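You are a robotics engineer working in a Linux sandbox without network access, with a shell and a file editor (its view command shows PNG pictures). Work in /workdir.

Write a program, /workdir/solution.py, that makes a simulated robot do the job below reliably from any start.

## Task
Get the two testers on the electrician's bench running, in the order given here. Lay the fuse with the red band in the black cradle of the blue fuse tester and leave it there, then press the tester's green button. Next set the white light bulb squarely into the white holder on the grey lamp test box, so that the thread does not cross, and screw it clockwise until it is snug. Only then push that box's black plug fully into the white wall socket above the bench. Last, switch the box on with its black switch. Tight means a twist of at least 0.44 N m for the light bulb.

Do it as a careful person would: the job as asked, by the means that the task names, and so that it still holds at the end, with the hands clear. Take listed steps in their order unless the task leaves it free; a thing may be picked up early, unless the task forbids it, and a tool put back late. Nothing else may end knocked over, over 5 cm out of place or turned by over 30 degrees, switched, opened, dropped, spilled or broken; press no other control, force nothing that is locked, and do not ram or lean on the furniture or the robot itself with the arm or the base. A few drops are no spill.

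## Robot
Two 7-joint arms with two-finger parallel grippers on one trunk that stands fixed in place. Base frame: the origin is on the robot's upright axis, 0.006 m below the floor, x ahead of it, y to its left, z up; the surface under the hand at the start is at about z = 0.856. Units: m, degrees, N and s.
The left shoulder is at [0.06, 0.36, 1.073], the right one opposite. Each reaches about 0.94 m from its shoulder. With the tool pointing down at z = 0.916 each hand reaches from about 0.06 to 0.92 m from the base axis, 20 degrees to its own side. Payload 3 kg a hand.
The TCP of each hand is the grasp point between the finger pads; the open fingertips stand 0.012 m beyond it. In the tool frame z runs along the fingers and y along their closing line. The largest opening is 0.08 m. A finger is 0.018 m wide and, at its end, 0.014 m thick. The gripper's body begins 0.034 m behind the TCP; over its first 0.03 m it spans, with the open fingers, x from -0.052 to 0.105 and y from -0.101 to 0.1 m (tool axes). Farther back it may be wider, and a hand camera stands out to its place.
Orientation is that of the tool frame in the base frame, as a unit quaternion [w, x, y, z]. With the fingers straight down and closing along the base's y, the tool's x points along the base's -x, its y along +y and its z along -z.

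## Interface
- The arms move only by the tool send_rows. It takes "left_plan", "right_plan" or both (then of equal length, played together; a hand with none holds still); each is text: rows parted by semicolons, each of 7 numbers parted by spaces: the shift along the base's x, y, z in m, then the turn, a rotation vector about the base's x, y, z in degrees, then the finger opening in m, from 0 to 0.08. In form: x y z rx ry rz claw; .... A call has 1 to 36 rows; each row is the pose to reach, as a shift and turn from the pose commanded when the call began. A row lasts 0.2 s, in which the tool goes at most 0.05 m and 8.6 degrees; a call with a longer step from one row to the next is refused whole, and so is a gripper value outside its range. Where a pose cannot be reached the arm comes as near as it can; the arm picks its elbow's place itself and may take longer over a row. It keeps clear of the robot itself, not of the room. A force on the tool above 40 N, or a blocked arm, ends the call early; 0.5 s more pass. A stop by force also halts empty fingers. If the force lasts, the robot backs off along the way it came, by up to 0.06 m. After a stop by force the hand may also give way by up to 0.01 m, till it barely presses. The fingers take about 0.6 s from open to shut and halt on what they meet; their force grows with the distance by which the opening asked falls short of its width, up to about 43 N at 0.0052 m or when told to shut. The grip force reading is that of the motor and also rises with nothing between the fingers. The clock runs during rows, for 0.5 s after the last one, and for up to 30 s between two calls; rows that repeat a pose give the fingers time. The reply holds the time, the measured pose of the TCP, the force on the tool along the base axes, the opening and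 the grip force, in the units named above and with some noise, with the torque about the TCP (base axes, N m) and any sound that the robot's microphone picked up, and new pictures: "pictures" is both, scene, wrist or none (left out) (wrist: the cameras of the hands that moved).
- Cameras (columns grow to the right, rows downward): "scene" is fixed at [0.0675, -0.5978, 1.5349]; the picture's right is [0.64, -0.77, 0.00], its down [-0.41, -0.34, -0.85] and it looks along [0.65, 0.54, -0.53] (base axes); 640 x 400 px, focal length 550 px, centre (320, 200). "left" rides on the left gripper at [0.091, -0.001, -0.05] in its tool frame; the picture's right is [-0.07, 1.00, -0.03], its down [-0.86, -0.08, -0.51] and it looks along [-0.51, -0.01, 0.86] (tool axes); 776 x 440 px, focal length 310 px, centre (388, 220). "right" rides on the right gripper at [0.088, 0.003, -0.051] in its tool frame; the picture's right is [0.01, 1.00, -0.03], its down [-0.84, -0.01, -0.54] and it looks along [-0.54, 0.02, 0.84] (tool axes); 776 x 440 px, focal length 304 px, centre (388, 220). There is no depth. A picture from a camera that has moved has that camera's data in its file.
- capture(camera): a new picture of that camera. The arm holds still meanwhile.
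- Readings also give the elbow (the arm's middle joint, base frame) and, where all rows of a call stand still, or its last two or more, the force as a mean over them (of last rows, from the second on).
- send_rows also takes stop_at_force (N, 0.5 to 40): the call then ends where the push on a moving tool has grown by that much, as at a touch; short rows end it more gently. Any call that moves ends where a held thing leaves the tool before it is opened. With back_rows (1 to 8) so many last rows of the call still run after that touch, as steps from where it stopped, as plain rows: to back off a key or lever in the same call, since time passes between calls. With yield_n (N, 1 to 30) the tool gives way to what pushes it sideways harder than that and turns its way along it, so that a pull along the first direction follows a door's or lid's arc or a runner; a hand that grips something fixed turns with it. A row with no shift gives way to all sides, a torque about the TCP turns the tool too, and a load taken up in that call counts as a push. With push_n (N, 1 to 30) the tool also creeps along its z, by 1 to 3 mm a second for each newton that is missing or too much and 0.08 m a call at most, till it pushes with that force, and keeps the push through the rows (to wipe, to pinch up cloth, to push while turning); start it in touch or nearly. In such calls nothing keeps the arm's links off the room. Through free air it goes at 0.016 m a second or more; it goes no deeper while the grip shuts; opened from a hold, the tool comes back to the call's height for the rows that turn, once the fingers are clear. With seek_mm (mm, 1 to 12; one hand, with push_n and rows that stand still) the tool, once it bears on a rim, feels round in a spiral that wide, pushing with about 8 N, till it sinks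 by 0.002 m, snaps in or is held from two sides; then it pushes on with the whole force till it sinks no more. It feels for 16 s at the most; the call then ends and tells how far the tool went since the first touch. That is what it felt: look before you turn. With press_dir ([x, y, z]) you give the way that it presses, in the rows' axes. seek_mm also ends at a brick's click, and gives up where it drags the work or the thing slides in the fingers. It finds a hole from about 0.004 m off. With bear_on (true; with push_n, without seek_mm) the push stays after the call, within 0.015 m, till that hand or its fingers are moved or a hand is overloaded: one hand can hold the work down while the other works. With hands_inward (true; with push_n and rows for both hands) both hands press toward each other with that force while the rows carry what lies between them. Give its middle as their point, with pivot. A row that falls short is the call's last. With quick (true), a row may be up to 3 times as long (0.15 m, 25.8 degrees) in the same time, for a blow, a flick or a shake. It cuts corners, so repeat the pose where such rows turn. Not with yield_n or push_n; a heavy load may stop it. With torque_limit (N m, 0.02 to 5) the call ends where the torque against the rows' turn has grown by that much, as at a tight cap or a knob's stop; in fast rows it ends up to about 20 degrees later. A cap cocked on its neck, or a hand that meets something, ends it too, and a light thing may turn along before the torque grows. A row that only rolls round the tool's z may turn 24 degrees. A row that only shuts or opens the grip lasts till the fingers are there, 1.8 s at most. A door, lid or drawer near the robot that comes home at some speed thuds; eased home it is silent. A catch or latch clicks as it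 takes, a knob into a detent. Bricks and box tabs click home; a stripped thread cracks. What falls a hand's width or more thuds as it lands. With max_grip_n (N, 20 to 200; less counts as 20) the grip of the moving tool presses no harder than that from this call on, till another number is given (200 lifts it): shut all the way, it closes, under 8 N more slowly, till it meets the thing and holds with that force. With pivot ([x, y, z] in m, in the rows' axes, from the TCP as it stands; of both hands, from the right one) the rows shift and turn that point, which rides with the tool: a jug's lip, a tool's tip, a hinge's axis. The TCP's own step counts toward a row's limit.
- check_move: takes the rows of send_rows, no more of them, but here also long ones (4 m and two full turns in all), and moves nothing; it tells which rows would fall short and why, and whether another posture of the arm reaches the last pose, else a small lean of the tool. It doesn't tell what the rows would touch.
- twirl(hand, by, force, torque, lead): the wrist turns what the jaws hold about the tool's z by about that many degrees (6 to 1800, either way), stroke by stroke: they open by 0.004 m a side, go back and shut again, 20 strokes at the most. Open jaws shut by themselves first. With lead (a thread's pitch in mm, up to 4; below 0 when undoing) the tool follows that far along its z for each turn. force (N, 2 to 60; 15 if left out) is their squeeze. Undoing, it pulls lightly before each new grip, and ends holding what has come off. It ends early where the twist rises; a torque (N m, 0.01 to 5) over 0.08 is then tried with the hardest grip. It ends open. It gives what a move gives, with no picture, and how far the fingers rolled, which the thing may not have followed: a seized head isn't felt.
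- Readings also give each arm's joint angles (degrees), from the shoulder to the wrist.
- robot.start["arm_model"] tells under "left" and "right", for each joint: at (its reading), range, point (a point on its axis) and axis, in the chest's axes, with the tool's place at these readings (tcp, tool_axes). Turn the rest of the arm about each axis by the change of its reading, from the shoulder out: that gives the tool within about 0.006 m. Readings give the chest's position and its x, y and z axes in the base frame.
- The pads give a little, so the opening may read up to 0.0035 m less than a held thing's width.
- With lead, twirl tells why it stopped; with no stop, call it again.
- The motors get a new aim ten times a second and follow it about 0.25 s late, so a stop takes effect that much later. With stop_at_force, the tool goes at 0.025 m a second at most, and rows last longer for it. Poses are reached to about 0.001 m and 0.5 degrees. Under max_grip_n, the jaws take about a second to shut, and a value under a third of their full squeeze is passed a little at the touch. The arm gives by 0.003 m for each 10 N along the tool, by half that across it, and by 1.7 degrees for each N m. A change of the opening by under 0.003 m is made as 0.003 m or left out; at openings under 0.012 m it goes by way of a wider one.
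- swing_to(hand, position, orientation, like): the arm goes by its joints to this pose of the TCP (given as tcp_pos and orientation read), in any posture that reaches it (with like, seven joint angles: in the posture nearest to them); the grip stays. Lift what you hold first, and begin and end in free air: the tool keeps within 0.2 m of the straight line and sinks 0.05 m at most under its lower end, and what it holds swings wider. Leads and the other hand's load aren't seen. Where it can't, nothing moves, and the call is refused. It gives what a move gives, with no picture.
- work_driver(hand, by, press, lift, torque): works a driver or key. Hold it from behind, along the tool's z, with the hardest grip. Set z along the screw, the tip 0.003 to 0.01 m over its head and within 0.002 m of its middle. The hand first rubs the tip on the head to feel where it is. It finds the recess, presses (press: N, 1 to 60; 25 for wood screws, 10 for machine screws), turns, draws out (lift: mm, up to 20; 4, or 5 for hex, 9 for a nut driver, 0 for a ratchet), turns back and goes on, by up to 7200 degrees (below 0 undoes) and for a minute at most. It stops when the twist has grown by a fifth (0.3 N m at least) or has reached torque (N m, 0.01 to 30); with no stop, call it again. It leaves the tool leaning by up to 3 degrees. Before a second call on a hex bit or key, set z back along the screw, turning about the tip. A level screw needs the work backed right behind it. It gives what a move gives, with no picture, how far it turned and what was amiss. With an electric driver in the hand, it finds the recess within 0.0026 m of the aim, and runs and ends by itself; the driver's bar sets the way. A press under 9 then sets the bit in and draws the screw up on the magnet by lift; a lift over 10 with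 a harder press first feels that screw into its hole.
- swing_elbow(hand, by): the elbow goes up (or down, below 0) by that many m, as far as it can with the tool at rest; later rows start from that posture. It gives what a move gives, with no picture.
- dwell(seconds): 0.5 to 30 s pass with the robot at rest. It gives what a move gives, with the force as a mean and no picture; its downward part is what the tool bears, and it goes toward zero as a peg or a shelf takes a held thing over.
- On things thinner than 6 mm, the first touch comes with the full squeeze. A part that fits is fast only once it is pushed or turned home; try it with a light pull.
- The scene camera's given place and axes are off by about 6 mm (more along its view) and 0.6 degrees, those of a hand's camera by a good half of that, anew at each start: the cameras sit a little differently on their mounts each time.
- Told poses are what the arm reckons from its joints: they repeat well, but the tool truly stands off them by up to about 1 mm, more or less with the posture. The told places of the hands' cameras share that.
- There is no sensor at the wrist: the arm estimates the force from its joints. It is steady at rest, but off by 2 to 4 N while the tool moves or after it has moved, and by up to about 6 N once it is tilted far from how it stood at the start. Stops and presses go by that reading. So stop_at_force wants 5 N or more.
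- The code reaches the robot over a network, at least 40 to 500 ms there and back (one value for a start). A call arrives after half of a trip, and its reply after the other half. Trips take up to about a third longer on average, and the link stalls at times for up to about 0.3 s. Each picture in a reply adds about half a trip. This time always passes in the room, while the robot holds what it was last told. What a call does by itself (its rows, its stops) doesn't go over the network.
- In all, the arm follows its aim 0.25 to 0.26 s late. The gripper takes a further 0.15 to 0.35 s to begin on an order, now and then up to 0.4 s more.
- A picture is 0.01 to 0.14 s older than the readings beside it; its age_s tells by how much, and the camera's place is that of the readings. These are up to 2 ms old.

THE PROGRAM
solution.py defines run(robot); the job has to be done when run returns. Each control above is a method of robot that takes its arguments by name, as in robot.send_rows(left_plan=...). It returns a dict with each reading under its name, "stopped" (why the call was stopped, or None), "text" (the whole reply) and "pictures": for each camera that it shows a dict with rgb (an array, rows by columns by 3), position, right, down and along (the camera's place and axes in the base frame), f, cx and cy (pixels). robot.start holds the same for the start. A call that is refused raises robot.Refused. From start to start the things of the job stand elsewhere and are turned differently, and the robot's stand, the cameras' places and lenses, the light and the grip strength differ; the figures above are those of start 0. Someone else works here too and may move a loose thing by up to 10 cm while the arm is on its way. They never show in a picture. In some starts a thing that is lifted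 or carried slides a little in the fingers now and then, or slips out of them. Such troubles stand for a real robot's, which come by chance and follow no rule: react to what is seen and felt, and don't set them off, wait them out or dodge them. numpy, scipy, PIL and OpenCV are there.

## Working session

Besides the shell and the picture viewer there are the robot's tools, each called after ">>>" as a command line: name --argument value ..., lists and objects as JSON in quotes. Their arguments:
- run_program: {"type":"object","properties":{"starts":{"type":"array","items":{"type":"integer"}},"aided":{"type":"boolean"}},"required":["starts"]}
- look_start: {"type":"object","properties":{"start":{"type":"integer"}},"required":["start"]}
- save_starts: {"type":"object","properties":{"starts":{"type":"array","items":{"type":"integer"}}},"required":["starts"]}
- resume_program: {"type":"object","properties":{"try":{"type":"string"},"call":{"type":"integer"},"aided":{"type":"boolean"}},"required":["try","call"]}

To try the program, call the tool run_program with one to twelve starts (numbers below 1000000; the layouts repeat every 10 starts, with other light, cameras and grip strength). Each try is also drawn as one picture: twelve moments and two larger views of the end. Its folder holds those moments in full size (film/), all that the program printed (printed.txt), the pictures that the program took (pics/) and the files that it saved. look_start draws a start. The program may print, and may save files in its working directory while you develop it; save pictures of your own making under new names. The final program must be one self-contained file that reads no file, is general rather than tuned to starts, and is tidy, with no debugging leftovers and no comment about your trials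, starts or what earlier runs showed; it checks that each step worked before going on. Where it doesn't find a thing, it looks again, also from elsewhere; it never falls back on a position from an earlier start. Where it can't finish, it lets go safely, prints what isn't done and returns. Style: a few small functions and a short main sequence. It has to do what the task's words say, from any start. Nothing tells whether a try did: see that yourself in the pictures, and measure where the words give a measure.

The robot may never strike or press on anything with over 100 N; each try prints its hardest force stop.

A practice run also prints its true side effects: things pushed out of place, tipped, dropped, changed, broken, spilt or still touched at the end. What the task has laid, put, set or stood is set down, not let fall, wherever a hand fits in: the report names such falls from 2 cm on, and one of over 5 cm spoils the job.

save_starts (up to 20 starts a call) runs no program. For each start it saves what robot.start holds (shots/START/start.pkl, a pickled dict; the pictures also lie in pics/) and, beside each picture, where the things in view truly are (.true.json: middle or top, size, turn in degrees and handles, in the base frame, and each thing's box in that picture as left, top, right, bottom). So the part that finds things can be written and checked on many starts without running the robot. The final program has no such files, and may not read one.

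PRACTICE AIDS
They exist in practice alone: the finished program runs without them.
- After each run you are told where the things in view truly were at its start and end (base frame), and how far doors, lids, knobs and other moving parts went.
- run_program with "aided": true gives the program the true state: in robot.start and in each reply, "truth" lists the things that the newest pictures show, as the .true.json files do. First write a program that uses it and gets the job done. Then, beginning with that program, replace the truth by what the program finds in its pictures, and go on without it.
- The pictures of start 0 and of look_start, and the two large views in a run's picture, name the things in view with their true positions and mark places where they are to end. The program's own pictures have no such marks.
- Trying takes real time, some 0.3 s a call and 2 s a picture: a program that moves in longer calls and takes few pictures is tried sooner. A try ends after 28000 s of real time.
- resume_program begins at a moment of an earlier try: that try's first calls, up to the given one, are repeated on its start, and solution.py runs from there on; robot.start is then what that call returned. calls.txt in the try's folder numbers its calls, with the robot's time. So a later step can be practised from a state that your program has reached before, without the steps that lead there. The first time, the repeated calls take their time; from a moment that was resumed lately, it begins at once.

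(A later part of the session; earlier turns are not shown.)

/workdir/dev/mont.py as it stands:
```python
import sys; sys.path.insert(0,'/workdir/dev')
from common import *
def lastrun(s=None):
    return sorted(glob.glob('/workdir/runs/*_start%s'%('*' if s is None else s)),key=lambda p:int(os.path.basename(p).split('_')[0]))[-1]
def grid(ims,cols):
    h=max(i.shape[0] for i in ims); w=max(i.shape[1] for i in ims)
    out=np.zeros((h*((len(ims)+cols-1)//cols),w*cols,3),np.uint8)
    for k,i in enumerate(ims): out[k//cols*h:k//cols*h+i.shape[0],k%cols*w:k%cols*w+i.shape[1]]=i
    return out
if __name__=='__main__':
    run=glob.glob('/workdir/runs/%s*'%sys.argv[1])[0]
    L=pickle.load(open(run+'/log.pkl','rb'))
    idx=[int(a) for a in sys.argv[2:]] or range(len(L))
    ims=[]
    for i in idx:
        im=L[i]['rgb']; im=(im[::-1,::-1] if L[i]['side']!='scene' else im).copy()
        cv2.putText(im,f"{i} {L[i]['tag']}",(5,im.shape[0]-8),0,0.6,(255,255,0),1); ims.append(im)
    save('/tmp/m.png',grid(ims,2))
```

>>> run_program --starts '[27,100,101,102,103,104,105,106,108,109]' --aided true

```text
start 27: the program ran to its end; ended at 442 s after 240 calls; force stops 0; side effects: none; picture: runs/060_start27/film.png
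truly, at the start (base frame, m): red fuse middle [0.395, 0.271, 0.856], turned 54.0 degrees; fuse cradle top [0.497, 0.288, 0.888], turned -86.0 degrees; fuse test button middle [0.585, 0.249, 0.892], slid to -0.0 (shut 0.0, open 0.004); lamp test box middle [0.842, -0.09, 0.894], turned -117.0 degrees; lamp test box plug middle [0.917, -0.258, 0.87], turned -13.0 degrees; lamp test box socket middle [0.963, -0.323, 1.017], turned -85.0 degrees; lamp test switch middle [0.746, -0.098, 0.876], turned to -0.0 degrees (shut 0.0, open 50.0); cable connector middle [0.803, 0.244, 1.36], turned -101.0 degrees; ferrules drawer middle [0.833, 0.168, 1.434], slid to 0.0254 (shut 0.0, open 0.128); links packet middle [0.801, 0.366, 1.302], turned -89.0 degrees; couplers drawer middle [0.833, 0.168, 1.239], slid to 0.0253 (shut 0.0, open 0.128); chocs drawer middle [0.851, 0.27, 1.369], slid to 0.0 (shut 0.0, open 0.128); blanks drawer middle [0.859, 0.17, 1.369], slid to 0.0 (shut 0.0, open 0.128); tails drawer middle [0.851, 0.27, 1.304], slid to 0.0 (shut 0.0, open 0.128); ties packet middle [0.824, 0.067, 1.432], turned -89.0 degrees; links drawer middle [0.818, 0.367, 1.304], slid to 0.025 (shut 0.0, open 0.128)
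truly, at the end (base frame, m): red fuse middle [0.497, 0.288, 0.897], turned 94.0 degrees; fuse cradle top [0.497, 0.288, 0.888], turned -86.0 degrees; fuse test button middle [0.585, 0.249, 0.892], slid to -0.0 (shut 0.0, open 0.004); lamp test box middle [0.837, -0.117, 0.894], turned -112.0 degrees; lamp test box plug middle [0.949, -0.324, 1.017], turned -86.0 degrees; lamp test box socket middle [0.963, -0.323, 1.017], turned -85.0 degrees; lamp test switch middle [0.742, -0.133, 0.888], turned to 50.0 degrees (shut 0.0, open 50.0); voltage pen middle [0.48, 0.509, 0.856], turned -75.0 degrees; cable connector middle [0.512, -0.494, 0.857], turned 5.0 degrees; double socket plate middle [0.461, -0.262, 0.86], turned -84.0 degrees; cable connector middle [0.492, -0.539, 0.857], turned 103.0 degrees; double socket plate middle [0.462, -0.261, 0.851], turned -88.0 degrees; fuse tester middle [0.537, 0.291, 0.873], turned -86.0 degrees
truly, parts that move: fuse test button slides from 0 (shut) to 4 (open) mm: -0 at the start, -0 to 2.9 on the way, -0 at the end; lamp test switch turns from 0 (shut) to 50 (open) degrees: -0 at the start, -0 to 50 on the way, 50 at the end; ferrules drawer slides from 0 (shut) to 128 (open) mm: 25.4 at the start, 25.4 to 25.4 on the way, 25.4 at the end; couplers drawer slides from 0 (shut) to 128 (open) mm: 25.3 at the start, 25.3 to 25.3 on the way, 25.3 at the end; chocs drawer slides from 0 (shut) to 128 (open) mm: 0 at the start, 0 to 0 on the way, 0 at the end; blanks drawer slides from 0 (shut) to 128 (open) mm: 0 at the start, 0 to 0 on the way, 0 at the end; tails drawer slides from 0 (shut) to 128 (open) mm: 0 at the start, 0 to 0 on the way, 0 at the end; links drawer slides from 0 (shut) to 128 (open) mm: 25 at the start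, 25 to 25 on the way, 25 at the end

start 100: the program ran to its end; ended at 1441 s after 614 calls; force stops 2, the hardest at 40 N; side effects: none; picture: runs/060_start100/film.png
truly, at the start (base frame, m): red fuse middle [0.608, 0.108, 0.864], turned 1.0 degrees; fuse cradle top [0.451, 0.264, 0.897], turned -84.0 degrees; fuse test button middle [0.54, 0.228, 0.901], slid to -0.0 (shut 0.0, open 0.004); lamp test box middle [0.749, -0.134, 0.903], turned 7.0 degrees; lamp test box plug middle [0.778, -0.368, 0.877], turned 152.0 degrees; lamp test box socket middle [0.96, -0.333, 1.026], turned -83.0 degrees; lamp test switch middle [0.808, -0.21, 0.885], turned to -0.0 degrees (shut 0.0, open 50.0); bushes drawer middle [0.848, 0.056, 1.248], slid to 0.0 (shut 0.0, open 0.128); crimps drawer middle [0.86, -0.043, 1.313], slid to 0.0 (shut 0.0, open 0.128); lock rings drawer middle [0.86, -0.043, 1.248], slid to 0.0 (shut 0.0, open 0.128); light bulb middle [0.644, 0.028, 0.909], turned 8.0 degrees; saddles drawer middle [0.872, -0.143, 1.313], slid to -0.0 (shut 0.0, open 0.128); earths drawer middle [0.872, -0.143, 1.378], slid to 0.0 (shut 0.0, open 0.128); markers drawer middle [0.872, -0.143, 1.248], slid to -0.0 (shut 0.0, open 0.128); clips drawer middle [0.872, -0.143, 1.443], slid to 0.0 (shut 0.0, open 0.128); blue fuse middle [0.535, 0.155, 0.864], turned -54.0 degrees
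truly, at the end (base frame, m): red fuse middle [0.452, 0.259, 0.906], turned 94.0 degrees; fuse cradle top [0.451, 0.264, 0.897], turned -84.0 degrees; fuse test button middle [0.54, 0.228, 0.901], slid to -0.0 (shut 0.0, open 0.004); lamp test box middle [0.747, -0.134, 0.903], turned 7.0 degrees; lamp test box plug middle [0.78, -0.359, 0.877], turned 163.0 degrees; lamp test box socket middle [0.96, -0.333, 1.026], turned -83.0 degrees; lamp test switch middle [0.806, -0.21, 0.885], turned to -0.0 degrees (shut 0.0, open 50.0); voltage pen middle [0.443, 0.478, 0.865], turned -73.0 degrees; double socket plate middle [0.457, -0.293, 0.869], turned -82.0 degrees; double socket plate middle [0.458, -0.292, 0.86], turned -85.0 degrees; fuse tester middle [0.491, 0.268, 0.882], turned -84.0 degrees; cable connector middle [0.517, -0.522, 0.866], turned 7.0 degrees; cable connector middle [0.499, -0.569, 0.866], turned 106.0 degrees
truly, parts that move: fuse test button slides from 0 (shut) to 4 (open) mm: -0 at the start, -0 to 2.6 on the way, -0 at the end; lamp test switch turns from 0 (shut) to 50 (open) degrees: -0 at the start, -0 to -0 on the way, -0 at the end; bushes drawer slides from 0 (shut) to 128 (open) mm: 0 at the start, 0 to 0 on the way, 0 at the end; crimps drawer slides from 0 (shut) to 128 (open) mm: 0 at the start, 0 to 0 on the way, 0 at the end; lock rings drawer slides from 0 (shut) to 128 (open) mm: 0 at the start, 0 to 0 on the way, 0 at the end; saddles drawer slides from 0 (shut) to 128 (open) mm: -0 at the start, -0 to -0 on the way, -0 at the end; earths drawer slides from 0 (shut) to 128 (open) mm: 0 at the start, 0 to 0 on the way, 0 at the end; markers drawer slides from 0 (shut) to 128 (open) mm: -0 at the start, -0 to -0 on the way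, -0 at the end
Not done, as the plug does not go into the wall socket: plug in, switch on

start 101: the program ran to its end; ended at 483 s after 248 calls; force stops 0; side effects: none; picture: runs/060_start101/film.png
truly, at the start (base frame, m): red fuse middle [0.589, 0.087, 0.868], turned 59.0 degrees; fuse cradle top [0.456, 0.269, 0.9], turned -94.0 degrees; fuse test button middle [0.538, 0.218, 0.904], slid to -0.0 (shut 0.0, open 0.004); lamp test box middle [0.752, -0.11, 0.906], turned -107.0 degrees; lamp test box plug middle [0.82, -0.34, 0.88], turned -61.0 degrees; lamp test box socket middle [0.857, -0.409, 1.029], turned -92.0 degrees; lamp test switch middle [0.659, -0.135, 0.888], turned to -0.0 degrees (shut 0.0, open 50.0); cable connector middle [0.736, 0.174, 1.372], turned -108.0 degrees; markers drawer middle [0.774, -0.206, 1.251], slid to 0.025 (shut 0.0, open 0.128); clips drawer middle [0.774, -0.206, 1.446], slid to 0.0252 (shut 0.0, open 0.128); saddles drawer middle [0.799, -0.207, 1.316], slid to -0.0 (shut 0.0, open 0.128); earths drawer middle [0.799, -0.207, 1.381], slid to 0.0 (shut 0.0, open 0.128); markers packet middle [0.797, -0.207, 1.249], turned -88.0 degrees; chocs drawer middle [0.787, 0.194, 1.381], slid to 0.0252 (shut 0.0, open 0.128); crimps drawer middle [0.777, -0.106, 1.316], slid to 0.0253 (shut 0.0, open 0.128); grommets packet middle [0.773, 0.294, 1.444], turned -96.0 degrees
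truly, at the end (base frame, m): red fuse middle [0.463, 0.271, 0.909], turned 85.0 degrees; fuse cradle top [0.456, 0.269, 0.9], turned -94.0 degrees; fuse test button middle [0.538, 0.218, 0.905], slid to -0.0 (shut 0.0, open 0.004); lamp test box middle [0.751, -0.11, 0.906], turned -106.0 degrees; lamp test box plug middle [0.842, -0.409, 1.029], turned -92.0 degrees; lamp test box socket middle [0.857, -0.409, 1.029], turned -92.0 degrees; lamp test switch middle [0.658, -0.136, 0.9], turned to 50.0 degrees (shut 0.0, open 50.0); cable connector middle [0.39, -0.527, 0.869], turned -2.0 degrees; double socket plate middle [0.366, -0.292, 0.872], turned -91.0 degrees; cable connector middle [0.43, -0.531, 0.869], turned -61.0 degrees; double socket plate middle [0.367, -0.291, 0.863], turned -94.0 degrees; cable connector middle [0.365, -0.571, 0.869], turned 97.0 degrees; connectors bin middle [0.428, -0.575, 0.894], turned -92.0 degrees; cable connector middle [0.413, -0.567, 0.869], turned 65.0 degrees; double socket plate middle [0.466, -0.295, 0.872], turned -90.0 degrees; cable connector middle [0.473, -0.547, 0.869], turned 166.0 degrees
truly, parts that move: fuse test button slides from 0 (shut) to 4 (open) mm: -0 at the start, -0 to 3.2 on the way, -0 at the end; lamp test switch turns from 0 (shut) to 50 (open) degrees: -0 at the start, -0 to 50 on the way, 50 at the end; markers drawer slides from 0 (shut) to 128 (open) mm: 25 at the start, 25 to 25 on the way, 25 at the end; clips drawer slides from 0 (shut) to 128 (open) mm: 25.2 at the start, 25.2 to 25.2 on the way, 25.2 at the end; saddles drawer slides from 0 (shut) to 128 (open) mm: -0 at the start, -0 to -0 on the way, -0 at the end; earths drawer slides from 0 (shut) to 128 (open) mm: 0 at the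 start, 0 to 0 on the way, 0 at the end; chocs drawer slides from 0 (shut) to 128 (open) mm: 25.2 at the start, 25.2 to 25.2 on the way, 25.2 at the end; crimps drawer slides from 0 (shut) to 128 (open) mm: 25.3 at the start, 25.3 to 25.3 on the way, 25.3 at the end

start 102: the program ran to its end; ended at 1306 s after 695 calls; force stops 0; side effects: none; picture: runs/060_start102/film.png
truly, at the start (base frame, m): red fuse middle [0.366, 0.011, 0.856], turned -167.0 degrees; fuse cradle top [0.525, 0.157, 0.888], turned -90.0 degrees; fuse test button middle [0.61, 0.112, 0.892], slid to -0.0 (shut 0.0, open 0.004); lamp test box middle [0.673, -0.438, 0.894], turned -178.0 degrees; lamp test box plug middle [0.743, -0.711, 0.868], turned -141.0 degrees; lamp test box socket middle [0.872, -0.54, 1.017], turned -96.0 degrees; lamp test switch middle [0.621, -0.358, 0.876], turned to -0.0 degrees (shut 0.0, open 50.0); spares drawer middle [0.823, -0.133, 1.304], slid to 0.0254 (shut 0.0, open 0.128); saddles drawer middle [0.828, -0.334, 1.304], slid to -0.0 (shut 0.0, open 0.128); earths drawer middle [0.828, -0.334, 1.369], slid to 0.0 (shut 0.0, open 0.128); markers drawer middle [0.828, -0.334, 1.239], slid to 0.0 (shut 0.0, open 0.128)
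truly, at the end (base frame, m): red fuse middle [0.525, 0.159, 0.897], turned -90.0 degrees; fuse cradle top [0.525, 0.157, 0.888], turned -90.0 degrees; fuse test button middle [0.61, 0.112, 0.892], slid to -0.0 (shut 0.0, open 0.004); lamp test box middle [0.673, -0.439, 0.894], turned -178.0 degrees; lamp test box plug middle [0.711, -0.726, 0.868], turned -160.0 degrees; lamp test box socket middle [0.872, -0.54, 1.017], turned -96.0 degrees; lamp test switch middle [0.621, -0.358, 0.876], turned to -0.0 degrees (shut 0.0, open 50.0); double socket plate middle [0.39, -0.389, 0.86], turned -95.0 degrees; double socket plate middle [0.391, -0.388, 0.851], turned -98.0 degrees; double socket plate middle [0.492, -0.396, 0.86], turned -91.0 degrees; double socket plate middle [0.491, -0.394, 0.851], turned -95.0 degrees; single back box middle [0.393, -0.225, 0.864], turned -89.0 degrees
truly, parts that move: fuse test button slides from 0 (shut) to 4 (open) mm: -0 at the start, -0 to 2.8 on the way, -0 at the end; lamp test switch turns from 0 (shut) to 50 (open) degrees: -0 at the start, -0 to -0 on the way, -0 at the end; spares drawer slides from 0 (shut) to 128 (open) mm: 25.4 at the start, 25.4 to 25.4 on the way, 25.4 at the end; saddles drawer slides from 0 (shut) to 128 (open) mm: -0 at the start, -0 to -0 on the way, -0 at the end; earths drawer slides from 0 (shut) to 128 (open) mm: 0 at the start, 0 to 0 on the way, 0 at the end; markers drawer slides from 0 (shut) to 128 (open) mm: 0 at the start, 0 to 0 on the way, 0 at the end; lock rings drawer slides from 0 (shut) to 128 (open) mm: 0 at the start, 0 to 0 on the way, 0 at the end; crimps drawer slides from 0 (shut) to 128 (open) mm: 0 at the start, 0 to 0 on the way, 0 at the end
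Not done, as the right hand finds no clear way: plug in, switch on

start 103: the program ran to its end; ended at 502 s after 258 calls; force stops 0; side effects: none; picture: runs/060_start103/film.png
truly, at the start (base frame, m): red fuse middle [0.606, 0.096, 0.868], turned -105.0 degrees; fuse cradle top [0.445, 0.2, 0.9], turned -95.0 degrees; fuse test button middle [0.526, 0.148, 0.904], slid to -0.0 (shut 0.0, open 0.004); lamp test box middle [0.717, -0.268, 0.906], turned -4.0 degrees; lamp test box plug middle [0.797, -0.393, 0.88], turned 113.0 degrees; lamp test box socket middle [0.835, -0.462, 1.029], turned -93.0 degrees; lamp test switch middle [0.761, -0.353, 0.888], turned to -0.0 degrees (shut 0.0, open 50.0); saddles drawer middle [0.757, -0.257, 1.316], slid to 0.0255 (shut 0.0, open 0.128); saddles packet middle [0.779, -0.258, 1.314], turned -89.0 degrees; earths drawer middle [0.782, -0.258, 1.381], slid to 0.0 (shut 0.0, open 0.128); markers drawer middle [0.782, -0.258, 1.251], slid to -0.0 (shut 0.0, open 0.128); markers packet middle [0.796, -0.254, 1.249], turned -80.0 degrees; crimps drawer middle [0.788, -0.159, 1.316], slid to 0.0 (shut 0.0, open 0.128); studs drawer middle [0.788, -0.159, 1.381], slid to 0.0 (shut 0.0, open 0.128); studs packet middle [0.791, -0.159, 1.379], turned -93.0 degrees; lock rings drawer middle [0.788, -0.159, 1.251], slid to 0.0 (shut 0.0, open 0.128)
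truly, at the end (base frame, m): red fuse middle [0.444, 0.201, 0.909], turned -93.0 degrees; fuse cradle top [0.445, 0.2, 0.9], turned -95.0 degrees; fuse test button middle [0.526, 0.148, 0.904], slid to -0.0 (shut 0.0, open 0.004); lamp test box middle [0.701, -0.263, 0.906], turned -8.0 degrees; lamp test box plug middle [0.822, -0.461, 1.029], turned -93.0 degrees; lamp test box socket middle [0.835, -0.462, 1.029], turned -93.0 degrees; lamp test switch middle [0.738, -0.352, 0.9], turned to 50.0 degrees (shut 0.0, open 50.0); double socket plate middle [0.347, -0.332, 0.872], turned -92.0 degrees; double socket plate middle [0.348, -0.331, 0.863], turned -95.0 degrees; double socket plate middle [0.458, -0.345, 0.872], turned -97.0 degrees; voltage pen middle [0.471, 0.429, 0.868], turned -83.0 degrees; cable connector middle [0.365, -0.569, 0.869], turned -3.0 degrees; double socket plate middle [0.457, -0.344, 0.863], turned -100.0 degrees; cable connector middle [0.405, -0.573, 0.869], turned -62.0 degrees; connectors bin middle [0.402, -0.617, 0.894], turned -93.0 degrees; cable connector middle [0.339, -0.611, 0.869], turned 95.0 degrees
truly, parts that move: fuse test button slides from 0 (shut) to 4 (open) mm: -0 at the start, -0 to 3 on the way, -0 at the end; lamp test switch turns from 0 (shut) to 50 (open) degrees: -0 at the start, -0 to 50 on the way, 50 at the end; saddles drawer slides from 0 (shut) to 128 (open) mm: 25.5 at the start, 25.5 to 25.5 on the way, 25.5 at the end; earths drawer slides from 0 (shut) to 128 (open) mm: 0 at the start, 0 to 0 on the way, 0 at the end; markers drawer slides from 0 (shut) to 128 (open) mm: -0 at the start, -0 to -0 on the way, -0 at the end; crimps drawer slides from 0 (shut) to 128 (open) mm: 0 at the start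, 0 to 0 on the way, 0 at the end; studs drawer slides from 0 (shut) to 128 (open) mm: 0 at the start, 0 to 0 on the way, 0 at the end; lock rings drawer slides from 0 (shut) to 128 (open) mm: 0 at the start, 0 to 0 on the way, 0 at the end

start 104: the program ran to its end; ended at 556 s after 284 calls; force stops 0; side effects: none; picture: runs/060_start104/film.png
truly, at the start (base frame, m): red fuse middle [0.409, 0.076, 0.86], turned -133.0 degrees; fuse cradle top [0.48, 0.271, 0.892], turned -85.0 degrees; fuse test button middle [0.568, 0.233, 0.896], slid to -0.0 (shut 0.0, open 0.004); lamp test box middle [0.839, -0.032, 0.898], turned -136.0 degrees; lamp test box plug middle [0.922, -0.267, 0.871], turned 19.0 degrees; lamp test box socket middle [0.964, -0.326, 1.021], turned -85.0 degrees; lamp test switch middle [0.746, -0.007, 0.88], turned to -0.0 degrees (shut 0.0, open 50.0); links drawer middle [0.813, 0.363, 1.308], slid to 0.0254 (shut 0.0, open 0.128); buttons drawer middle [0.847, 0.266, 1.243], slid to 0.0 (shut 0.0, open 0.128); pins drawer middle [0.84, 0.064, 1.373], slid to 0.0251 (shut 0.0, open 0.128); spares drawer middle [0.865, 0.067, 1.308], slid to -0.0 (shut 0.0, open 0.128); grommets drawer middle [0.813, 0.363, 1.438], slid to 0.0251 (shut 0.0, open 0.128); bushes drawer middle [0.865, 0.067, 1.243], slid to 0.0 (shut 0.0, open 0.128); lugs drawer middle [0.838, 0.365, 1.373], slid to 0.0 (shut 0.0, open 0.128); labels drawer middle [0.838, 0.365, 1.243], slid to -0.0 (shut 0.0, open 0.128); ties drawer middle [0.865, 0.067, 1.438], slid to 0.0 (shut 0.0, open 0.128)
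truly, at the end (base frame, m): red fuse middle [0.48, 0.273, 0.901], turned -85.0 degrees; fuse cradle top [0.48, 0.271, 0.892], turned -85.0 degrees; fuse test button middle [0.568, 0.233, 0.897], slid to -0.0 (shut 0.0, open 0.004); lamp test box middle [0.837, -0.033, 0.898], turned -136.0 degrees; lamp test box plug middle [0.951, -0.328, 1.021], turned -85.0 degrees; lamp test box socket middle [0.964, -0.326, 1.021], turned -85.0 degrees; lamp test switch middle [0.744, -0.009, 0.892], turned to 50.0 degrees (shut 0.0, open 50.0); voltage pen middle [0.474, 0.502, 0.86], turned -75.0 degrees; double socket plate middle [0.455, -0.267, 0.864], turned -80.0 degrees; cable connector middle [0.515, -0.5, 0.861], turned 5.0 degrees; cable connector middle [0.495, -0.546, 0.861], turned 104.0 degrees; double socket plate middle [0.456, -0.266, 0.855], turned -83.0 degrees; fuse tester middle [0.52, 0.274, 0.877], turned -85.0 degrees
truly, parts that move: fuse test button slides from 0 (shut) to 4 (open) mm: -0 at the start, -0 to 3 on the way, -0 at the end; lamp test switch turns from 0 (shut) to 50 (open) degrees: -0 at the start, -0 to 50 on the way, 50 at the end; links drawer slides from 0 (shut) to 128 (open) mm: 25.4 at the start, 25.4 to 25.4 on the way, 25.4 at the end; buttons drawer slides from 0 (shut) to 128 (open) mm: 0 at the start, 0 to 0 on the way, 0 at the end; pins drawer slides from 0 (shut) to 128 (open) mm: 25.1 at the start, 25.1 to 25.1 on the way, 25.1 at the end; spares drawer slides from 0 (shut) to 128 (open) mm: -0 at the start, -0 to -0 on the way, -0 at the end; grommets drawer slides from 0 (shut) to 128 (open) mm: 25.1 at the start, 25.1 to 25.1 on the way, 25.1 at the end; bushes drawer slides from 0 (shut) to 128 (open) mm: 0 at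 the start, 0 to 0 on the way, 0 at the end

start 105: the program ran to its end; ended at 445 s after 249 calls; force stops 0; side effects: none; picture: runs/060_start105/film.png
truly, at the start (base frame, m): red fuse middle [0.367, 0.266, 0.862], turned 153.0 degrees; fuse cradle top [0.466, 0.235, 0.894], turned -95.0 degrees; fuse test button middle [0.547, 0.183, 0.898], slid to -0.0 (shut 0.0, open 0.004); lamp test box middle [0.649, -0.277, 0.9], turned -48.0 degrees; lamp test box plug middle [0.598, -0.545, 0.874], turned 48.0 degrees; lamp test box socket middle [0.835, -0.441, 1.023], turned -94.0 degrees; lamp test switch middle [0.621, -0.369, 0.882], turned to -0.0 degrees (shut 0.0, open 50.0); blanks drawer middle [0.805, 0.062, 1.375], slid to 0.0 (shut 0.0, open 0.128); caps drawer middle [0.805, 0.062, 1.31], slid to -0.0 (shut 0.0, open 0.128); bushes drawer middle [0.773, -0.036, 1.245], slid to 0.0254 (shut 0.0, open 0.128); saddles drawer middle [0.759, -0.235, 1.31], slid to 0.0252 (shut 0.0, open 0.128); pins drawer middle [0.798, -0.038, 1.375], slid to 0.0 (shut 0.0, open 0.128); spares drawer middle [0.798, -0.038, 1.31], slid to -0.0 (shut 0.0, open 0.128); couplers drawer middle [0.805, 0.062, 1.245], slid to -0.0 (shut 0.0, open 0.128); earths drawer middle [0.784, -0.237, 1.375], slid to 0.0 (shut 0.0, open 0.128); tails drawer middle [0.812, 0.162, 1.31], slid to 0.0 (shut 0.0, open 0.128)
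truly, at the end (base frame, m): red fuse middle [0.465, 0.236, 0.903], turned 86.0 degrees; fuse cradle top [0.467, 0.235, 0.894], turned -95.0 degrees; fuse test button middle [0.547, 0.183, 0.898], slid to -0.0 (shut 0.0, open 0.004); lamp test box middle [0.648, -0.277, 0.9], turned -48.0 degrees; lamp test box plug middle [0.821, -0.44, 1.023], turned -94.0 degrees; lamp test box socket middle [0.835, -0.441, 1.023], turned -94.0 degrees; lamp test switch middle [0.621, -0.369, 0.894], turned to 50.0 degrees (shut 0.0, open 50.0); double socket plate middle [0.348, -0.306, 0.866], turned -93.0 degrees; cable connector middle [0.363, -0.542, 0.863], turned -4.0 degrees; double socket plate middle [0.349, -0.305, 0.857], turned -96.0 degrees; double socket plate middle [0.446, -0.323, 0.866], turned -93.0 degrees; cable connector middle [0.403, -0.548, 0.863], turned -63.0 degrees; voltage pen middle [0.481, 0.453, 0.862], turned -84.0 degrees; connectors bin middle [0.4, -0.591, 0.888], turned -94.0 degrees; double socket plate middle [0.445, -0.321, 0.857], turned -96.0 degrees; light bulb middle [0.62, -0.247, 0.978], turned 44.0 degrees
truly, parts that move: fuse test button slides from 0 (shut) to 4 (open) mm: -0 at the start, -0 to 3.5 on the way, -0 at the end; lamp test switch turns from 0 (shut) to 50 (open) degrees: -0 at the start, -0 to 50 on the way, 50 at the end; blanks drawer slides from 0 (shut) to 128 (open) mm: 0 at the start, 0 to 0 on the way, 0 at the end; caps drawer slides from 0 (shut) to 128 (open) mm: -0 at the start, -0 to -0 on the way, -0 at the end; bushes drawer slides from 0 (shut) to 128 (open) mm: 25.4 at the start, 25.4 to 25.4 on the way, 25.4 at the end; saddles drawer slides from 0 (shut) to 128 (open) mm: 25.2 at the start,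 25.2 to 25.2 on the way, 25.2 at the end; pins drawer slides from 0 (shut) to 128 (open) mm: 0 at the start, 0 to 0 on the way, 0 at the end; spares drawer slides from 0 (shut) to 128 (open) mm: -0 at the start, -0 to -0 on the way, -0 at the end

start 106: the program ran to its end; ended at 514 s after 301 calls; force stops 1, the hardest at 41 N; side effects: none; picture: runs/060_start106/film.png
truly, at the start (base frame, m): red fuse middle [0.531, 0.064, 0.85], turned 69.0 degrees; fuse cradle top [0.406, 0.227, 0.882], turned -95.0 degrees; fuse test button middle [0.486, 0.174, 0.886], slid to -0.0 (shut 0.0, open 0.004); lamp test box middle [0.674, -0.305, 0.888], turned 0.0 degrees; lamp test box plug middle [0.707, -0.44, 0.862], turned -90.0 degrees; lamp test box socket middle [0.8, -0.43, 1.011], turned -92.0 degrees; lamp test switch middle [0.724, -0.387, 0.87], turned to -0.0 degrees (shut 0.0, open 50.0); pins packet middle [0.707, -0.027, 1.361], turned -96.0 degrees; pins drawer middle [0.724, -0.028, 1.363], slid to 0.0254 (shut 0.0, open 0.128); blanks drawer middle [0.728, 0.072, 1.363], slid to 0.025 (shut 0.0, open 0.128); spares drawer middle [0.749, -0.028, 1.298], slid to -0.0 (shut 0.0, open 0.128); bushes drawer middle [0.749, -0.028, 1.233], slid to 0.0 (shut 0.0, open 0.128); lock rings drawer middle [0.72, -0.128, 1.233], slid to 0.0255 (shut 0.0, open 0.128); couplers drawer middle [0.753, 0.071, 1.233], slid to -0.0 (shut 0.0, open 0.128); crimps drawer middle [0.746, -0.128, 1.298], slid to 0.0 (shut 0.0, open 0.128); buttons drawer middle [0.731, 0.172, 1.233], slid to 0.0251 (shut 0.0, open 0.128)
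truly, at the end (base frame, m): red fuse middle [0.406, 0.225, 0.891], turned 85.0 degrees; fuse cradle top [0.406, 0.226, 0.882], turned -95.0 degrees; fuse test button middle [0.487, 0.174, 0.887], slid to -0.0 (shut 0.0, open 0.004); lamp test box middle [0.655, -0.303, 0.888], turned -11.0 degrees; lamp test box plug middle [0.786, -0.43, 1.011], turned -92.0 degrees; lamp test box socket middle [0.8, -0.43, 1.011], turned -92.0 degrees; lamp test switch middle [0.689, -0.393, 0.882], turned to 50.0 degrees (shut 0.0, open 50.0); light bulb middle [0.616, -0.295, 0.966], turned 49.0 degrees; voltage pen middle [0.415, 0.451, 0.85], turned -82.0 degrees; double socket plate middle [0.303, -0.308, 0.854], turned -89.0 degrees; double socket plate middle [0.409, -0.316, 0.854], turned -90.0 degrees; cable connector middle [0.332, -0.548, 0.851], turned -2.0 degrees; double socket plate middle [0.304, -0.307, 0.845], turned -92.0 degrees; cable connector middle [0.373, -0.552, 0.851], turned -61.0 degrees; labels drawer middle [0.735, 0.272, 1.233], slid to 0.0253 (shut 0.0, open 0.128); double socket plate middle [0.407, -0.314, 0.845], turned -94.0 degrees
truly, parts that move: fuse test button slides from 0 (shut) to 4 (open) mm: -0 at the start, -0 to 3.5 on the way, -0 at the end; lamp test switch turns from 0 (shut) to 50 (open) degrees: -0 at the start, -0 to 50 on the way, 50 at the end; pins drawer slides from 0 (shut) to 128 (open) mm: 25.4 at the start, 25.4 to 25.4 on the way, 25.4 at the end; blanks drawer slides from 0 (shut) to 128 (open) mm: 25 at the start, 25 to 25 on the way, 25 at the end; spares drawer slides from 0 (shut) to 128 (open) mm: -0 at the start, -0 to -0 on the way, -0 at the end; bushes drawer slides from 0 (shut) to 128 (open) mm: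 0 at the start, 0 to 0 on the way, 0 at the end; lock rings drawer slides from 0 (shut) to 128 (open) mm: 25.5 at the start, 25.5 to 25.5 on the way, 25.5 at the end; couplers drawer slides from 0 (shut) to 128 (open) mm: -0 at the start, -0 to -0 on the way, -0 at the end

start 108: the program ran to its end; ended at 604 s after 255 calls; force stops 1, the hardest at 45 N; side effects: none; picture: runs/060_start108/film.png
truly, at the start (base frame, m): red fuse middle [0.394, 0.106, 0.859], turned -7.0 degrees; fuse cradle top [0.51, 0.194, 0.891], turned -90.0 degrees; fuse test button middle [0.595, 0.148, 0.895], slid to -0.0 (shut 0.0, open 0.004); lamp test box middle [0.782, -0.413, 0.897], turned 8.0 degrees; lamp test box plug middle [0.891, -0.282, 0.871], turned 113.0 degrees; lamp test box socket middle [0.922, -0.467, 1.02], turned -92.0 degrees; lamp test switch middle [0.842, -0.488, 0.879], turned to -0.0 degrees (shut 0.0, open 50.0); saddles drawer middle [0.864, -0.265, 1.307], slid to -0.0 (shut 0.0, open 0.128); earths drawer middle [0.864, -0.265, 1.372], slid to 0.0 (shut 0.0, open 0.128); markers drawer middle [0.864, -0.265, 1.242], slid to -0.0 (shut 0.0, open 0.128); bushes packet middle [0.829, -0.064, 1.24], turned -96.0 degrees; caps drawer middle [0.849, 0.036, 1.307], slid to 0.0253 (shut 0.0, open 0.128); bushes drawer middle [0.846, -0.064, 1.242], slid to 0.0252 (shut 0.0, open 0.128)
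truly, at the end (base frame, m): red fuse middle [0.511, 0.195, 0.9], turned 94.0 degrees; fuse cradle top [0.511, 0.194, 0.891], turned -90.0 degrees; fuse test button middle [0.595, 0.148, 0.895], slid to -0.0 (shut 0.0, open 0.004); lamp test box middle [0.781, -0.414, 0.897], turned 8.0 degrees; lamp test box plug middle [0.904, -0.467, 1.02], turned -90.0 degrees; lamp test box socket middle [0.922, -0.467, 1.02], turned -92.0 degrees; double socket plate middle [0.429, -0.349, 0.863], turned -93.0 degrees; double socket plate middle [0.43, -0.348, 0.854], turned -96.0 degrees; double socket plate middle [0.531, -0.353, 0.863], turned -90.0 degrees; cable connector middle [0.454, -0.585, 0.86], turned -2.0 degrees; double socket plate middle [0.529, -0.351, 0.854], turned -94.0 degrees
truly, parts that move: fuse test button slides from 0 (shut) to 4 (open) mm: -0 at the start, -0 to 2.8 on the way, -0 at the end; lamp test switch turns from 0 (shut) to 50 (open) degrees: -0 at the start, -0 to -0 on the way, -0 at the end; saddles drawer slides from 0 (shut) to 128 (open) mm: -0 at the start, -0 to -0 on the way, -0 at the end; earths drawer slides from 0 (shut) to 128 (open) mm: 0 at the start, 0 to 0 on the way, 0 at the end; markers drawer slides from 0 (shut) to 128 (open) mm: -0 at the start, -0 to -0 on the way, -0 at the end; caps drawer slides from 0 (shut) to 128 (open) mm: 25.3 at the start, 25.3 to 25.3 on the way, 25.3 at the end; bushes drawer slides from 0 (shut) to 128 (open) mm: 25.2 at the start, 25.2 to 25.2 on the way, 25.2 at the end; crimps drawer slides from 0 (shut) to 128 (open) mm: 25 at the start, 25 to 25 on the way, 25 at the end
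Not done, as the right arm finds no clear way: plug in, switch on

start 109: the program ran to its end; ended at 502 s after 268 calls; force stops 0; side effects: none; picture: runs/060_start109/film.png
truly, at the start (base frame, m): red fuse middle [0.633, 0.158, 0.864], turned -26.0 degrees; fuse cradle top [0.485, 0.341, 0.897], turned -83.0 degrees; fuse test button middle [0.575, 0.308, 0.901], slid to -0.0 (shut 0.0, open 0.004); lamp test box middle [0.767, -0.123, 0.903], turned -80.0 degrees; lamp test box plug middle [0.947, -0.377, 0.877], turned 161.0 degrees; lamp test box socket middle [0.99, -0.251, 1.026], turned -84.0 degrees; lamp test switch middle [0.694, -0.186, 0.885], turned to -0.0 degrees (shut 0.0, open 50.0); tails drawer middle [0.834, 0.335, 1.313], slid to 0.0254 (shut 0.0, open 0.128); buttons drawer middle [0.834, 0.335, 1.248], slid to 0.0253 (shut 0.0, open 0.128); buttons packet middle [0.837, 0.336, 1.246], turned -84.0 degrees; labels packet middle [0.806, 0.433, 1.246], turned -88.0 degrees; couplers drawer middle [0.87, 0.239, 1.248], slid to -0.0 (shut 0.0, open 0.128); labels drawer middle [0.823, 0.435, 1.248], slid to 0.0251 (shut 0.0, open 0.128); couplers packet middle [0.885, 0.228, 1.246], turned -85.0 degrees; bushes packet middle [0.867, 0.13, 1.246], turned -94.0 degrees; bushes drawer middle [0.881, 0.139, 1.248], slid to 0.0 (shut 0.0, open 0.128)
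truly, at the end (base frame, m): red fuse middle [0.485, 0.336, 0.911], turned -83.0 degrees; fuse cradle top [0.485, 0.341, 0.897], turned -83.0 degrees; fuse test button middle [0.575, 0.308, 0.901], slid to -0.0 (shut 0.0, open 0.004); lamp test box middle [0.765, -0.123, 0.903], turned -79.0 degrees; lamp test box plug middle [0.977, -0.252, 1.026], turned -84.0 degrees; lamp test box socket middle [0.99, -0.251, 1.026], turned -84.0 degrees; lamp test switch middle [0.694, -0.188, 0.896], turned to 50.0 degrees (shut 0.0, open 50.0); fuse tester middle [0.525, 0.346, 0.882], turned -83.0 degrees; cable connector middle [0.527, -0.482, 0.866], turned 105.0 degrees; cable connector middle [0.545, -0.435, 0.866], turned 6.0 degrees; voltage pen middle [0.481, 0.565, 0.865], turned -74.0 degrees
truly, parts that move: fuse test button slides from 0 (shut) to 4 (open) mm: -0 at the start, -0 to 3.6 on the way, -0 at the end; lamp test switch turns from 0 (shut) to 50 (open) degrees: -0 at the start, -0 to 50 on the way, 50 at the end; tails drawer slides from 0 (shut) to 128 (open) mm: 25.4 at the start, 25.4 to 25.4 on the way, 25.4 at the end; buttons drawer slides from 0 (shut) to 128 (open) mm: 25.3 at the start, 25.3 to 25.3 on the way, 25.3 at the end; couplers drawer slides from 0 (shut) to 128 (open) mm: -0 at the start, -0 to -0 on the way, -0 at the end; labels drawer slides from 0 (shut) to 128 (open) mm: 25.1 at the start, 25.1 to 25.1 on the way, 25.1 at the end; bushes drawer slides from 0 (shut) to 128 (open) mm: 0 at the start, 0 to 0 on the way, 0 at the end; crimps drawer slides from 0 (shut) to 128 (open) mm: 0 at the start, 0 to 0 on the way, 0 at the end
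```

```bash
cd /workdir && A='## plug_in' W=170 dev/lg 060_start100 '^[!]|FAILED|chose|slide|route|fit plug|held|confirm' | head -48; W=170 dev/lg 060_start100 'fit wall|calib'
```

```text
=== 060_start100
#52 [237] fit plug sup 0.74 ev 165 err [-0.3 0.5 0.5] yaw 152 tilt 2.3 (true 152 2)
# chose cost 0.8 64/28/-0.5 -> 6/60/0.9 gap 30 33 open 0.050
#53 [241] confirm plug sup 0.73 ev 38 err [-1.2 -0.3 0.7] yaw 152 tilt 2.3 (true 152 2)
#54 [245] held plug sup 0.51 ev 7 err [-0.7 -0.4 0.1] yaw 152 tilt 2.4 (true 152 2)
# slide [-0.1 -0. -0.1] [0. 0. -0.] w 0.0361
# chose cost 0.0 6/60/0.9 -> 6/60/0.9 gap 33 open 0.046
# chose cost 0.0 6/60/0.9 -> 6/60/0.9 gap 33 open 0.046
#55 [251] held plug sup 0.79 ev 26 err [0.3 0.4 7.7] yaw -85 tilt 95.8 (true -85 89)
# slide [5.6 0.3 -2.6] [0.5 5.8 0.6] w 0.036
#56 [252] held plug sup 0.78 ev 25 err [0.3 0.4 7.7] yaw -85 tilt 95.7 (true -85 89)
# slide [-0. 0. -0.] [-0.5 -0.1 -0.6] w 0.036
#57 [252] confirm wall socket sup 0.42 ev 16 err [0.8 -0.8 -2.1] yaw 6 tilt 0.0 (true -83 90)
!254 r t 432.3 [0.915, -0.3386, 1.0182] F [-1.1, -1.5, -2.5] M [-0.15, 0.07, 0.55] w 0.036 {'force': 6} 
#58 [256] held plug sup 0.80 ev 27 err [2. 0.4 8.] yaw -84 tilt 90.1 (true -84 83)
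# slide [0.3 0.1 0.5] [0. 0.1 -0.] w 0.036
#59 [258] held plug sup 0.79 ev 26 err [1.3 0.2 7.8] yaw -84 tilt 90.2 (true -84 83)
# slide [-0.2 0.2 -0.3] [-0. -0.1 0.] w 0.036
#60 [258] confirm wall socket sup 0.39 ev 11 err [1.4 0.1 -2.2] yaw 7 tilt 0.0 (true -83 90)
!260 r t 454.3 [0.9153, -0.3402, 1.0198] F [-3.2, -1.5, -1.8] M [-0.02, -0.22, 0.49] w 0.036 {'force': 6} 
#61 [262] held plug sup 0.80 ev 27 err [1.2 -0.2 7.6] yaw -83 tilt 89.8 (true -83 83)
# slide [-0. 0.1 0.] [-0. -0. 0.] w 0.036
#62 [264] held plug sup 0.79 ev 26 err [1.4 -0.1 8.1] yaw -83 tilt 89.9 (true -83 83)
# slide [0.1 0. 0.2] [0. 0. -0.] w 0.036
#63 [264] confirm wall socket sup 0.32 ev -3 err [1.4 0.2 -2.6] yaw 7 tilt 0.0 (true -83 90)
!266 r t 476.0 [0.9152, -0.3387, 1.0195] F [-2.9, -0.9, -1.3] M [-0.1, 0.06, 0.48] w 0.036 {'force': 6} 
#64 [268] held plug sup 0.79 ev 26 err [1.9 -0.5 8.5] yaw -83 tilt 90.1 (true -83 83)
# slide [-0.1 -0. -0.1] [0. 0. -0.] w 0.036
#65 [270] held plug sup 0.79 ev 26 err [1.1 -0.5 8.2] yaw -84 tilt 90.2 (true -84 83)
# slide [-0.1 -0. -0.1] [0. -0. -0.] w 0.036
#66 [270] confirm wall socket sup 0.47 ev 25 err [0.6 -0.5 -1.6] yaw 6 tilt 0.0 (true -83 90)
!272 r t 497.5 [0.9147, -0.3377, 1.0191] F [-2.3, -0.6, -2.4] M [0.04, -0.18, 0.52] w 0.036 {'force': 6} 
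#67 [274] held plug sup 0.79 ev 26 err [2.1 -0.4 8.] yaw -84 tilt 89.8 (true -84 83)
# slide [0.1 0. 0.2] [-0. 0.1 0.] w 0.036
#68 [276] held plug sup 0.79 ev 26 err [1.8 0.1 7.6] yaw -85 tilt 89.8 (true -84 83)
# slide [-0.1 -0.1 -0.1] [0. -0. -0.] w 0.036
#69 [276] confirm wall socket sup 0.33 ev 0 err [0.8 -0.7 -1.3] yaw 6 tilt 0.0 (true -83 90)
!278 r t 519.1 [0.9151, -0.3371, 1.018] F [-2.7, -2.5, -2.2] M [-0.04, -0.03, 0.66] w 0.036 {'force': 6} 
#70 [280] held plug sup 0.80 ev 27 err [1.9 -0.1 8.4] yaw -84 tilt 90.3 (true -84 83)
# slide [-0.1 -0.1 -0.1] [-0. -0. 0.] w 0.036
#71 [282] held plug sup 0.80 ev 27 err [1.6 0.4 8.] yaw -84 tilt 90.2 (true -84 83)
# slide [0. 0. 0.1] [0. -0. -0.] w 0.036
#72 [282] confirm wall socket sup 0.34 ev 2 err [1.3 -0.1 -2.2] yaw 7 tilt 0.0 (true -83 90)
!284 r t 541.0 [0.9156, -0.3392, 1.0159] F [-1.8, -2.0, -3.8] M [0.01, -0.29, 0.55] w 0.036 {'force': 6} 
#73 [286] held plug sup 0.80 ev 27 err [1.4 -0.5 8.2] yaw -83 tilt 90.0 (true -83 83)
# slide [-0. 0. -0.] [-0. -0.1 0.] w 0.036
#74 [288] held plug sup 0.80 ev 27 err [1.6 -0.2 7.5] yaw -84 tilt 89.9 (true -83 83)
# slide [0. 0. 0.1] [0. -0.1 -0.] w 0.036
=== 060_start100
# calib left sup 0.60 ev 23 [-4.8 3.1 5.3]
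# calib right sup 0.55 ev 13 [-1.7 -1.4 8.1]
#0 [10] fit wall socket sup 0.78 ev 164 err [1.7 0.5 -0.5] yaw 9 tilt 0.0 (true -83 90)
#4 [22] fit wall socket sup 0.73 ev 200 err [0.4 0.7 0.2] yaw 6 tilt 0.0 (true -83 90)
```

```bash
cd /workdir && cat dev/fits.py dev/vis.py dev/t_held.py; python3 dev/fits.py 060_start100 54 55 58 61; A='## plug_in' W=170 dev/lg 060_start100 'FAILED|held' | awk 'NR>14' | cut -c1-100 | awk '/FAILED/{print; n=0; next} n++<4'; W=150 dev/lg 060_start100 'FAILED|^##' | head
```

```text
import sys; sys.path.insert(0,'/workdir/dev')
from vis import *
d=sorted(glob.glob('/workdir/runs/%s*'%sys.argv[1]))[0]; L=logof(d); F=pickle.load(open(d+'/fits.pkl','rb'))
TH={t.name:t for t in globals().values() if isinstance(t,Thing)}; ims=[]
for i in map(int,sys.argv[2:]):
    kind,n,fr,V=F[i]
    for k,c in V:
        v=View(L[k],c); v.rgb=L[k]['rgb']; ims.append(overlay(v,TH[n].shape,fr,380,1.6,0.7,f'#{i} p{k} {kind} {n}'))
save('/tmp/m.png',grid(ims,min(4,len(ims))))
import sys; sys.path.insert(0,'/workdir/dev')
from ba import *
from mont import grid
for _f in sorted(glob.glob('/workdir/dev/src/b*.py')): exec(open(_f).read())
RUNS=sorted(glob.glob('/workdir/runs/015*'))
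def logof(d): return pickle.load(open(d+'/log.pkl','rb'))
def errof(d,side):
    x=pickle.load(open(d+'/err.pkl','rb'))[side]; return shift(*x[:3]/1000)@turn(*x[3:6])
def viewof(p,E,hide=True):
    v=View(p,cam(p)@E); v.rgb=p['rgb']; v.tool=toolof(p); w=p['reply'][p['side']+'_gripper_width']
    if hide:
        for f in fingers(w-0.002,np.vstack([FINGER_TIP*1.15,FINGER_ROOT*1.15])): v.hide(apply(v.tool,f))
    return v
def overlay(v,shape,frame,size=380,pad=1.3,gamma=0.7,txt='',draw=True):
    s=shape.outline(place(inverse(frame)@v.camera),shape.samples)[0]; px=v.project(apply(frame,s[:,:3]))
    c=(px.min(0)+px.max(0))/2; h=max((px.max(0)-px.min(0)).max()/2*pad,12); k=size/(2*h)
    M=np.array([[-k,0,size/2+k*c[0]],[0,-k,size/2+k*c[1]]])
    im=cv2.warpAffine((255*(v.rgb/255)**gamma).astype(np.uint8),M,(size,size),flags=cv2.INTER_CUBIC)
    if draw:
        for q in px@M[:,:2].T+M[:,2]: cv2.circle(im,tuple(int(a) for a in np.clip(q*16,-1e6,1e6)),12,(0,255,0),-1,cv2.LINE_AA,4)
    cv2.putText(im,txt,(3,14),0,0.45,(255,255,0),1)
    return im
def diff(A,B):
    D=inverse(A)@B; return np.r_[place(D)*1000,Rotation.from_matrix(D[:3,:3]).as_rotvec(degrees=True)]
def quality(S,frames,cases,sig=1.0):
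    a=b=0
    for F,(T,V) in zip(frames,cases):
        for v in V:
            _,o,s,w=S.edges(F,v,3); a+=w@(s/(1+(o/sig)**2)); b+=w.sum()
    return a/b
def tune(make,P,cases,slack,free=None,steps=(1,1,0.5,0.5,0.25,0.25,0.1),gauge=(1,1,1,0,0,0)):
    """coordinate descent on shape parameters P (mm); cases = [(true frame, views)]"""
    P=dict(P); frames=[T for T,V in cases]
    for it,st in enumerate(steps):
        sig=2 if it==0 else 1 if st>0.3 else 0.7
        best=quality(make(**P),frames,cases,sig)
        for k in free or list(P):
            for sg in(1,-1):
                moved=False
                for _ in range(6):
                    Q=dict(P); Q[k]=round(P[k]+sg*st,3); q=quality(make(**Q),frames,cases,sig)
                    if q<=best: break
                    P,best,moved=Q,q,True
                if moved: break
        S=make(**P); M=[S.fit(T,V,slack) for T,V in cases]; D=np.array([diff(T,m.frame) for m,(T,V) in zip(M,cases)])
        g=np.median(D,0)*gauge; frames=[m.frame@shift(*-g[:3]/1000)@turn(*-g[3:]) for m in M]
    print(round(best,3),P,'\n med',np.median(D,0).round(2),'sd',D.std(0).round(2),'support',np.round([m.support for m in M],2))
    return P,M
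_pad=np.array([(x,y,z) for y in(0,8.4) for x,z in((-8,-5.4),(10.2,-5.4),(10.2,9),(0,12),(-8,11.5))])/1000
_f=fingers(0.08,_pad); PADS_=Shape(_f[0],*(part(q,-8*LIGHT,0.001) for q in _f))
_cache={}
def calib(d,side,useba=True,L=None):
    if (d,side,useba) not in _cache:
        P=[p for p in L or logof(d) if p['side']==side][:2]; E=errof(d,side) if useba else np.eye(4)
        V=[viewof(p,E,False) for p in P]
        for v in V: v.camera=inverse(v.tool)@v.camera
        m=PADS_.fit(np.eye(4),V,(10,10,10,.1,0,.1) if useba else (10,10,10,.4,0,.4),25)
        if m.support<0.4: print("pad support",d,side,m.support)
        _cache[d,side,useba]=E@inverse(V[0].camera)@inverse(m.frame)@V[0].camera
    return _cache[d,side,useba]
LOGS={}
def getlog(d):
    if d not in LOGS: LOGS[d]=logof(d)
    return LOGS[d]
def benchz(T):
    return np.mean([T['lamp test box']['centre'][2]-.0475,T['lamp test box']['foot_top_z'][0],T['red fuse']['centre'][2]-.0088,T['lamp test box socket']['centre'][2]-.17])
def trueframe(T,n):
    z=benchz(T)
    if n=='fuse': t=T['red fuse']; return pose(t['centre'])@turn(z=t['yaw'])
    if n=='tester': t=T['fuse cradle']; return shift(*t['top'][:2],z)@turn(z=t['yaw']+90)
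    if n=='bulb': t=T['light bulb']; return shift(*t['centre'][:2],z)
    if n=='box': t=T['lamp test box']; return shift(*t['centre'][:2],z)@turn(z=t['yaw'])@shift(-.04)
    if n=='plug': t=T['lamp test box plug']; return pose(t['centre'])@turn(z=t['yaw'])@shift(z=.0095)
    if n=='socket': t=T['lamp test box socket']; return pose(t['centre'])@turn(z=t['yaw']+90)@shift(-.011)
TAG=dict(fuse='red fuse',tester='fuse cradle',bulb='light bulb',box='lamp test box',plug='lamp test box plug',socket='lamp test box socket')
def casesof(n,useba=True,tag=None,runs=None):
    out=[]
    for d in runs or RUNS:
        L=getlog(d); P=[p for p in L if p['tag'].split(' ',1)[1] in (tag or [TAG[n]])]
        out.append((trueframe(L[-1]['truth'],n),[viewof(p,calib(d,p['side'],useba,L)) for p in P]))
    return out
import sys,time,re; sys.path.insert(0,'/workdir/dev')
from cases import *
for th,off in ((PLUG,-.0095),(BULB,-.0265),(FUSE,0)):
  n=0
  for c in cases(th.name,['held'],sys.argv[1:]):
    v=c.views[0]; r,i=c.id.split('#'); s=re.search(r'^#%s \[.*\n#    slide \[(.*)\] \[(.*)\]'%i,open('/workdir/runs/%s/log.txt'%r.replace('_','_start')).read(),re.M)
    mv,sp=(np.array(g.split(),float) for g in s.groups()); H=inverse(v.tool)@c.frame; grip=inverse(pose(place(H)-mv/1000,(turn(*-sp)@H)[:3,:3])); n+=1
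    m=th.fit_in_hand(v,v.tool,grip); e=1000*length(apply(m.frame,(0,0,off))-c.t['centre']); t=angle(m.frame[:3,2],(0,0,1))
    if e>3 or abs(t-c.t.get('tilt',0))>4: print(th.name,c.id,'true',c.t['yaw'],c.t.get('tilt'),'| %.2f e%.1f y%.0f t%.0f'%(m.support,e,heading(m.frame[:,0]),t),flush=True)
  print(th.name,n)
#73 [286] held plug sup 0.80 ev 27 err [1.4 -0.5 8.2] yaw -83 tilt 90.0 (true -83 83)
#74 [288] held plug sup 0.80 ev 27 err [1.6 -0.2 7.5] yaw -84 tilt 89.9 (true -83 83)
#76 [292] held plug sup 0.80 ev 26 err [1.2 0. 7.9] yaw -84 tilt 89.6 (true -84 82)
#! FAILED the plug does not go into the wall socket
#77 [294] held plug sup 0.80 ev 26 err [2.1 0.2 8.] yaw -85 tilt 89.6 (true -84 82)
#78 [299] held plug sup 0.77 ev 25 err [-4.7 -6.4 -1.5] yaw 152 tilt 2.3 (true 152 5)
#81 [323] held plug sup 0.48 ev 7 err [-0.5 0.4 -0.1] yaw 165 tilt 7.8 (true 165 7)
#82 [329] held plug sup 0.80 ev 27 err [0.8 0. 7.3] yaw -84 tilt 96.0 (true -84 89)
#! FAILED the plug does not go into the wall socket
#104 [372] held plug sup 0.80 ev 27 err [2.2 0. 7.9] yaw -85 tilt 90.2 (true -84 83)
#105 [377] held plug sup 0.75 ev 24 err [-3.1 -6.3 -0.9] yaw 165 tilt 7.7 (true 165 1)
#108 [401] held plug sup 0.47 ev 6 err [-0.1 -0.3 0.5] yaw 162 tilt 4.1 (true 163 3)
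#109 [406] held plug sup 0.80 ev 27 err [0.6 0.4 7.4] yaw -84 tilt 95.8 (true -84 89)
#! FAILED the plug does not go into the wall socket
#131 [449] held plug sup 0.80 ev 27 err [1.9 0.1 7.] yaw -84 tilt 89.8 (true -84 83)
#132 [454] held plug sup 0.76 ev 25 err [-3.2 -6.2 -1.1] yaw 162 tilt 4.1 (true 162 3)
#135 [478] held plug sup 0.77 ev 25 err [-2.6 -3.6 -0.8] yaw 161 tilt 9.7 (true 160 4)
#136 [483] held plug sup 0.77 ev 25 err [1.8 0.5 10.9] yaw -84 tilt 90.3 (true -84 84)
#! FAILED the plug does not go into the wall socket
#158 [526] held plug sup 0.78 ev 25 err [1.8 -0.4 11.3] yaw -84 tilt 90.2 (true -84 83)
#159 [531] held plug sup 0.74 ev 23 err [-4.8 -9.8 -0.7] yaw 160 tilt 4.2 (true 160 3)
#162 [555] held plug sup 0.76 ev 24 err [-2.9 -6.7 0.6] yaw 167 tilt 12.2 (true 165 5)
#163 [560] held plug sup 0.77 ev 25 err [1.5 -0.7 8.8] yaw -85 tilt 90.0 (true -85 83)
#! FAILED the plug does not go into the wall socket
#185 [603] held plug sup 0.80 ev 26 err [1.6 -0.1 7.9] yaw -84 tilt 90.2 (true -83 83)
#186 [608] held plug sup 0.76 ev 24 err [-2.9 -7.5 -0.2] yaw 164 tilt 6.0 (true 165 1)
=== 060_start100
## find_the_bench call 0 cpu 1
## lay_the_fuse call 22 cpu 20
#! FAILED the red fuse does not go into the fuse tester
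## set_down call 99 cpu 34
## lay_the_fuse call 102 cpu 34
## press_the_button call 158 cpu 44
## fit_the_bulb call 164 cpu 44
## plug_in call 225 cpu 51
#! FAILED the plug does not go into the wall socket
```

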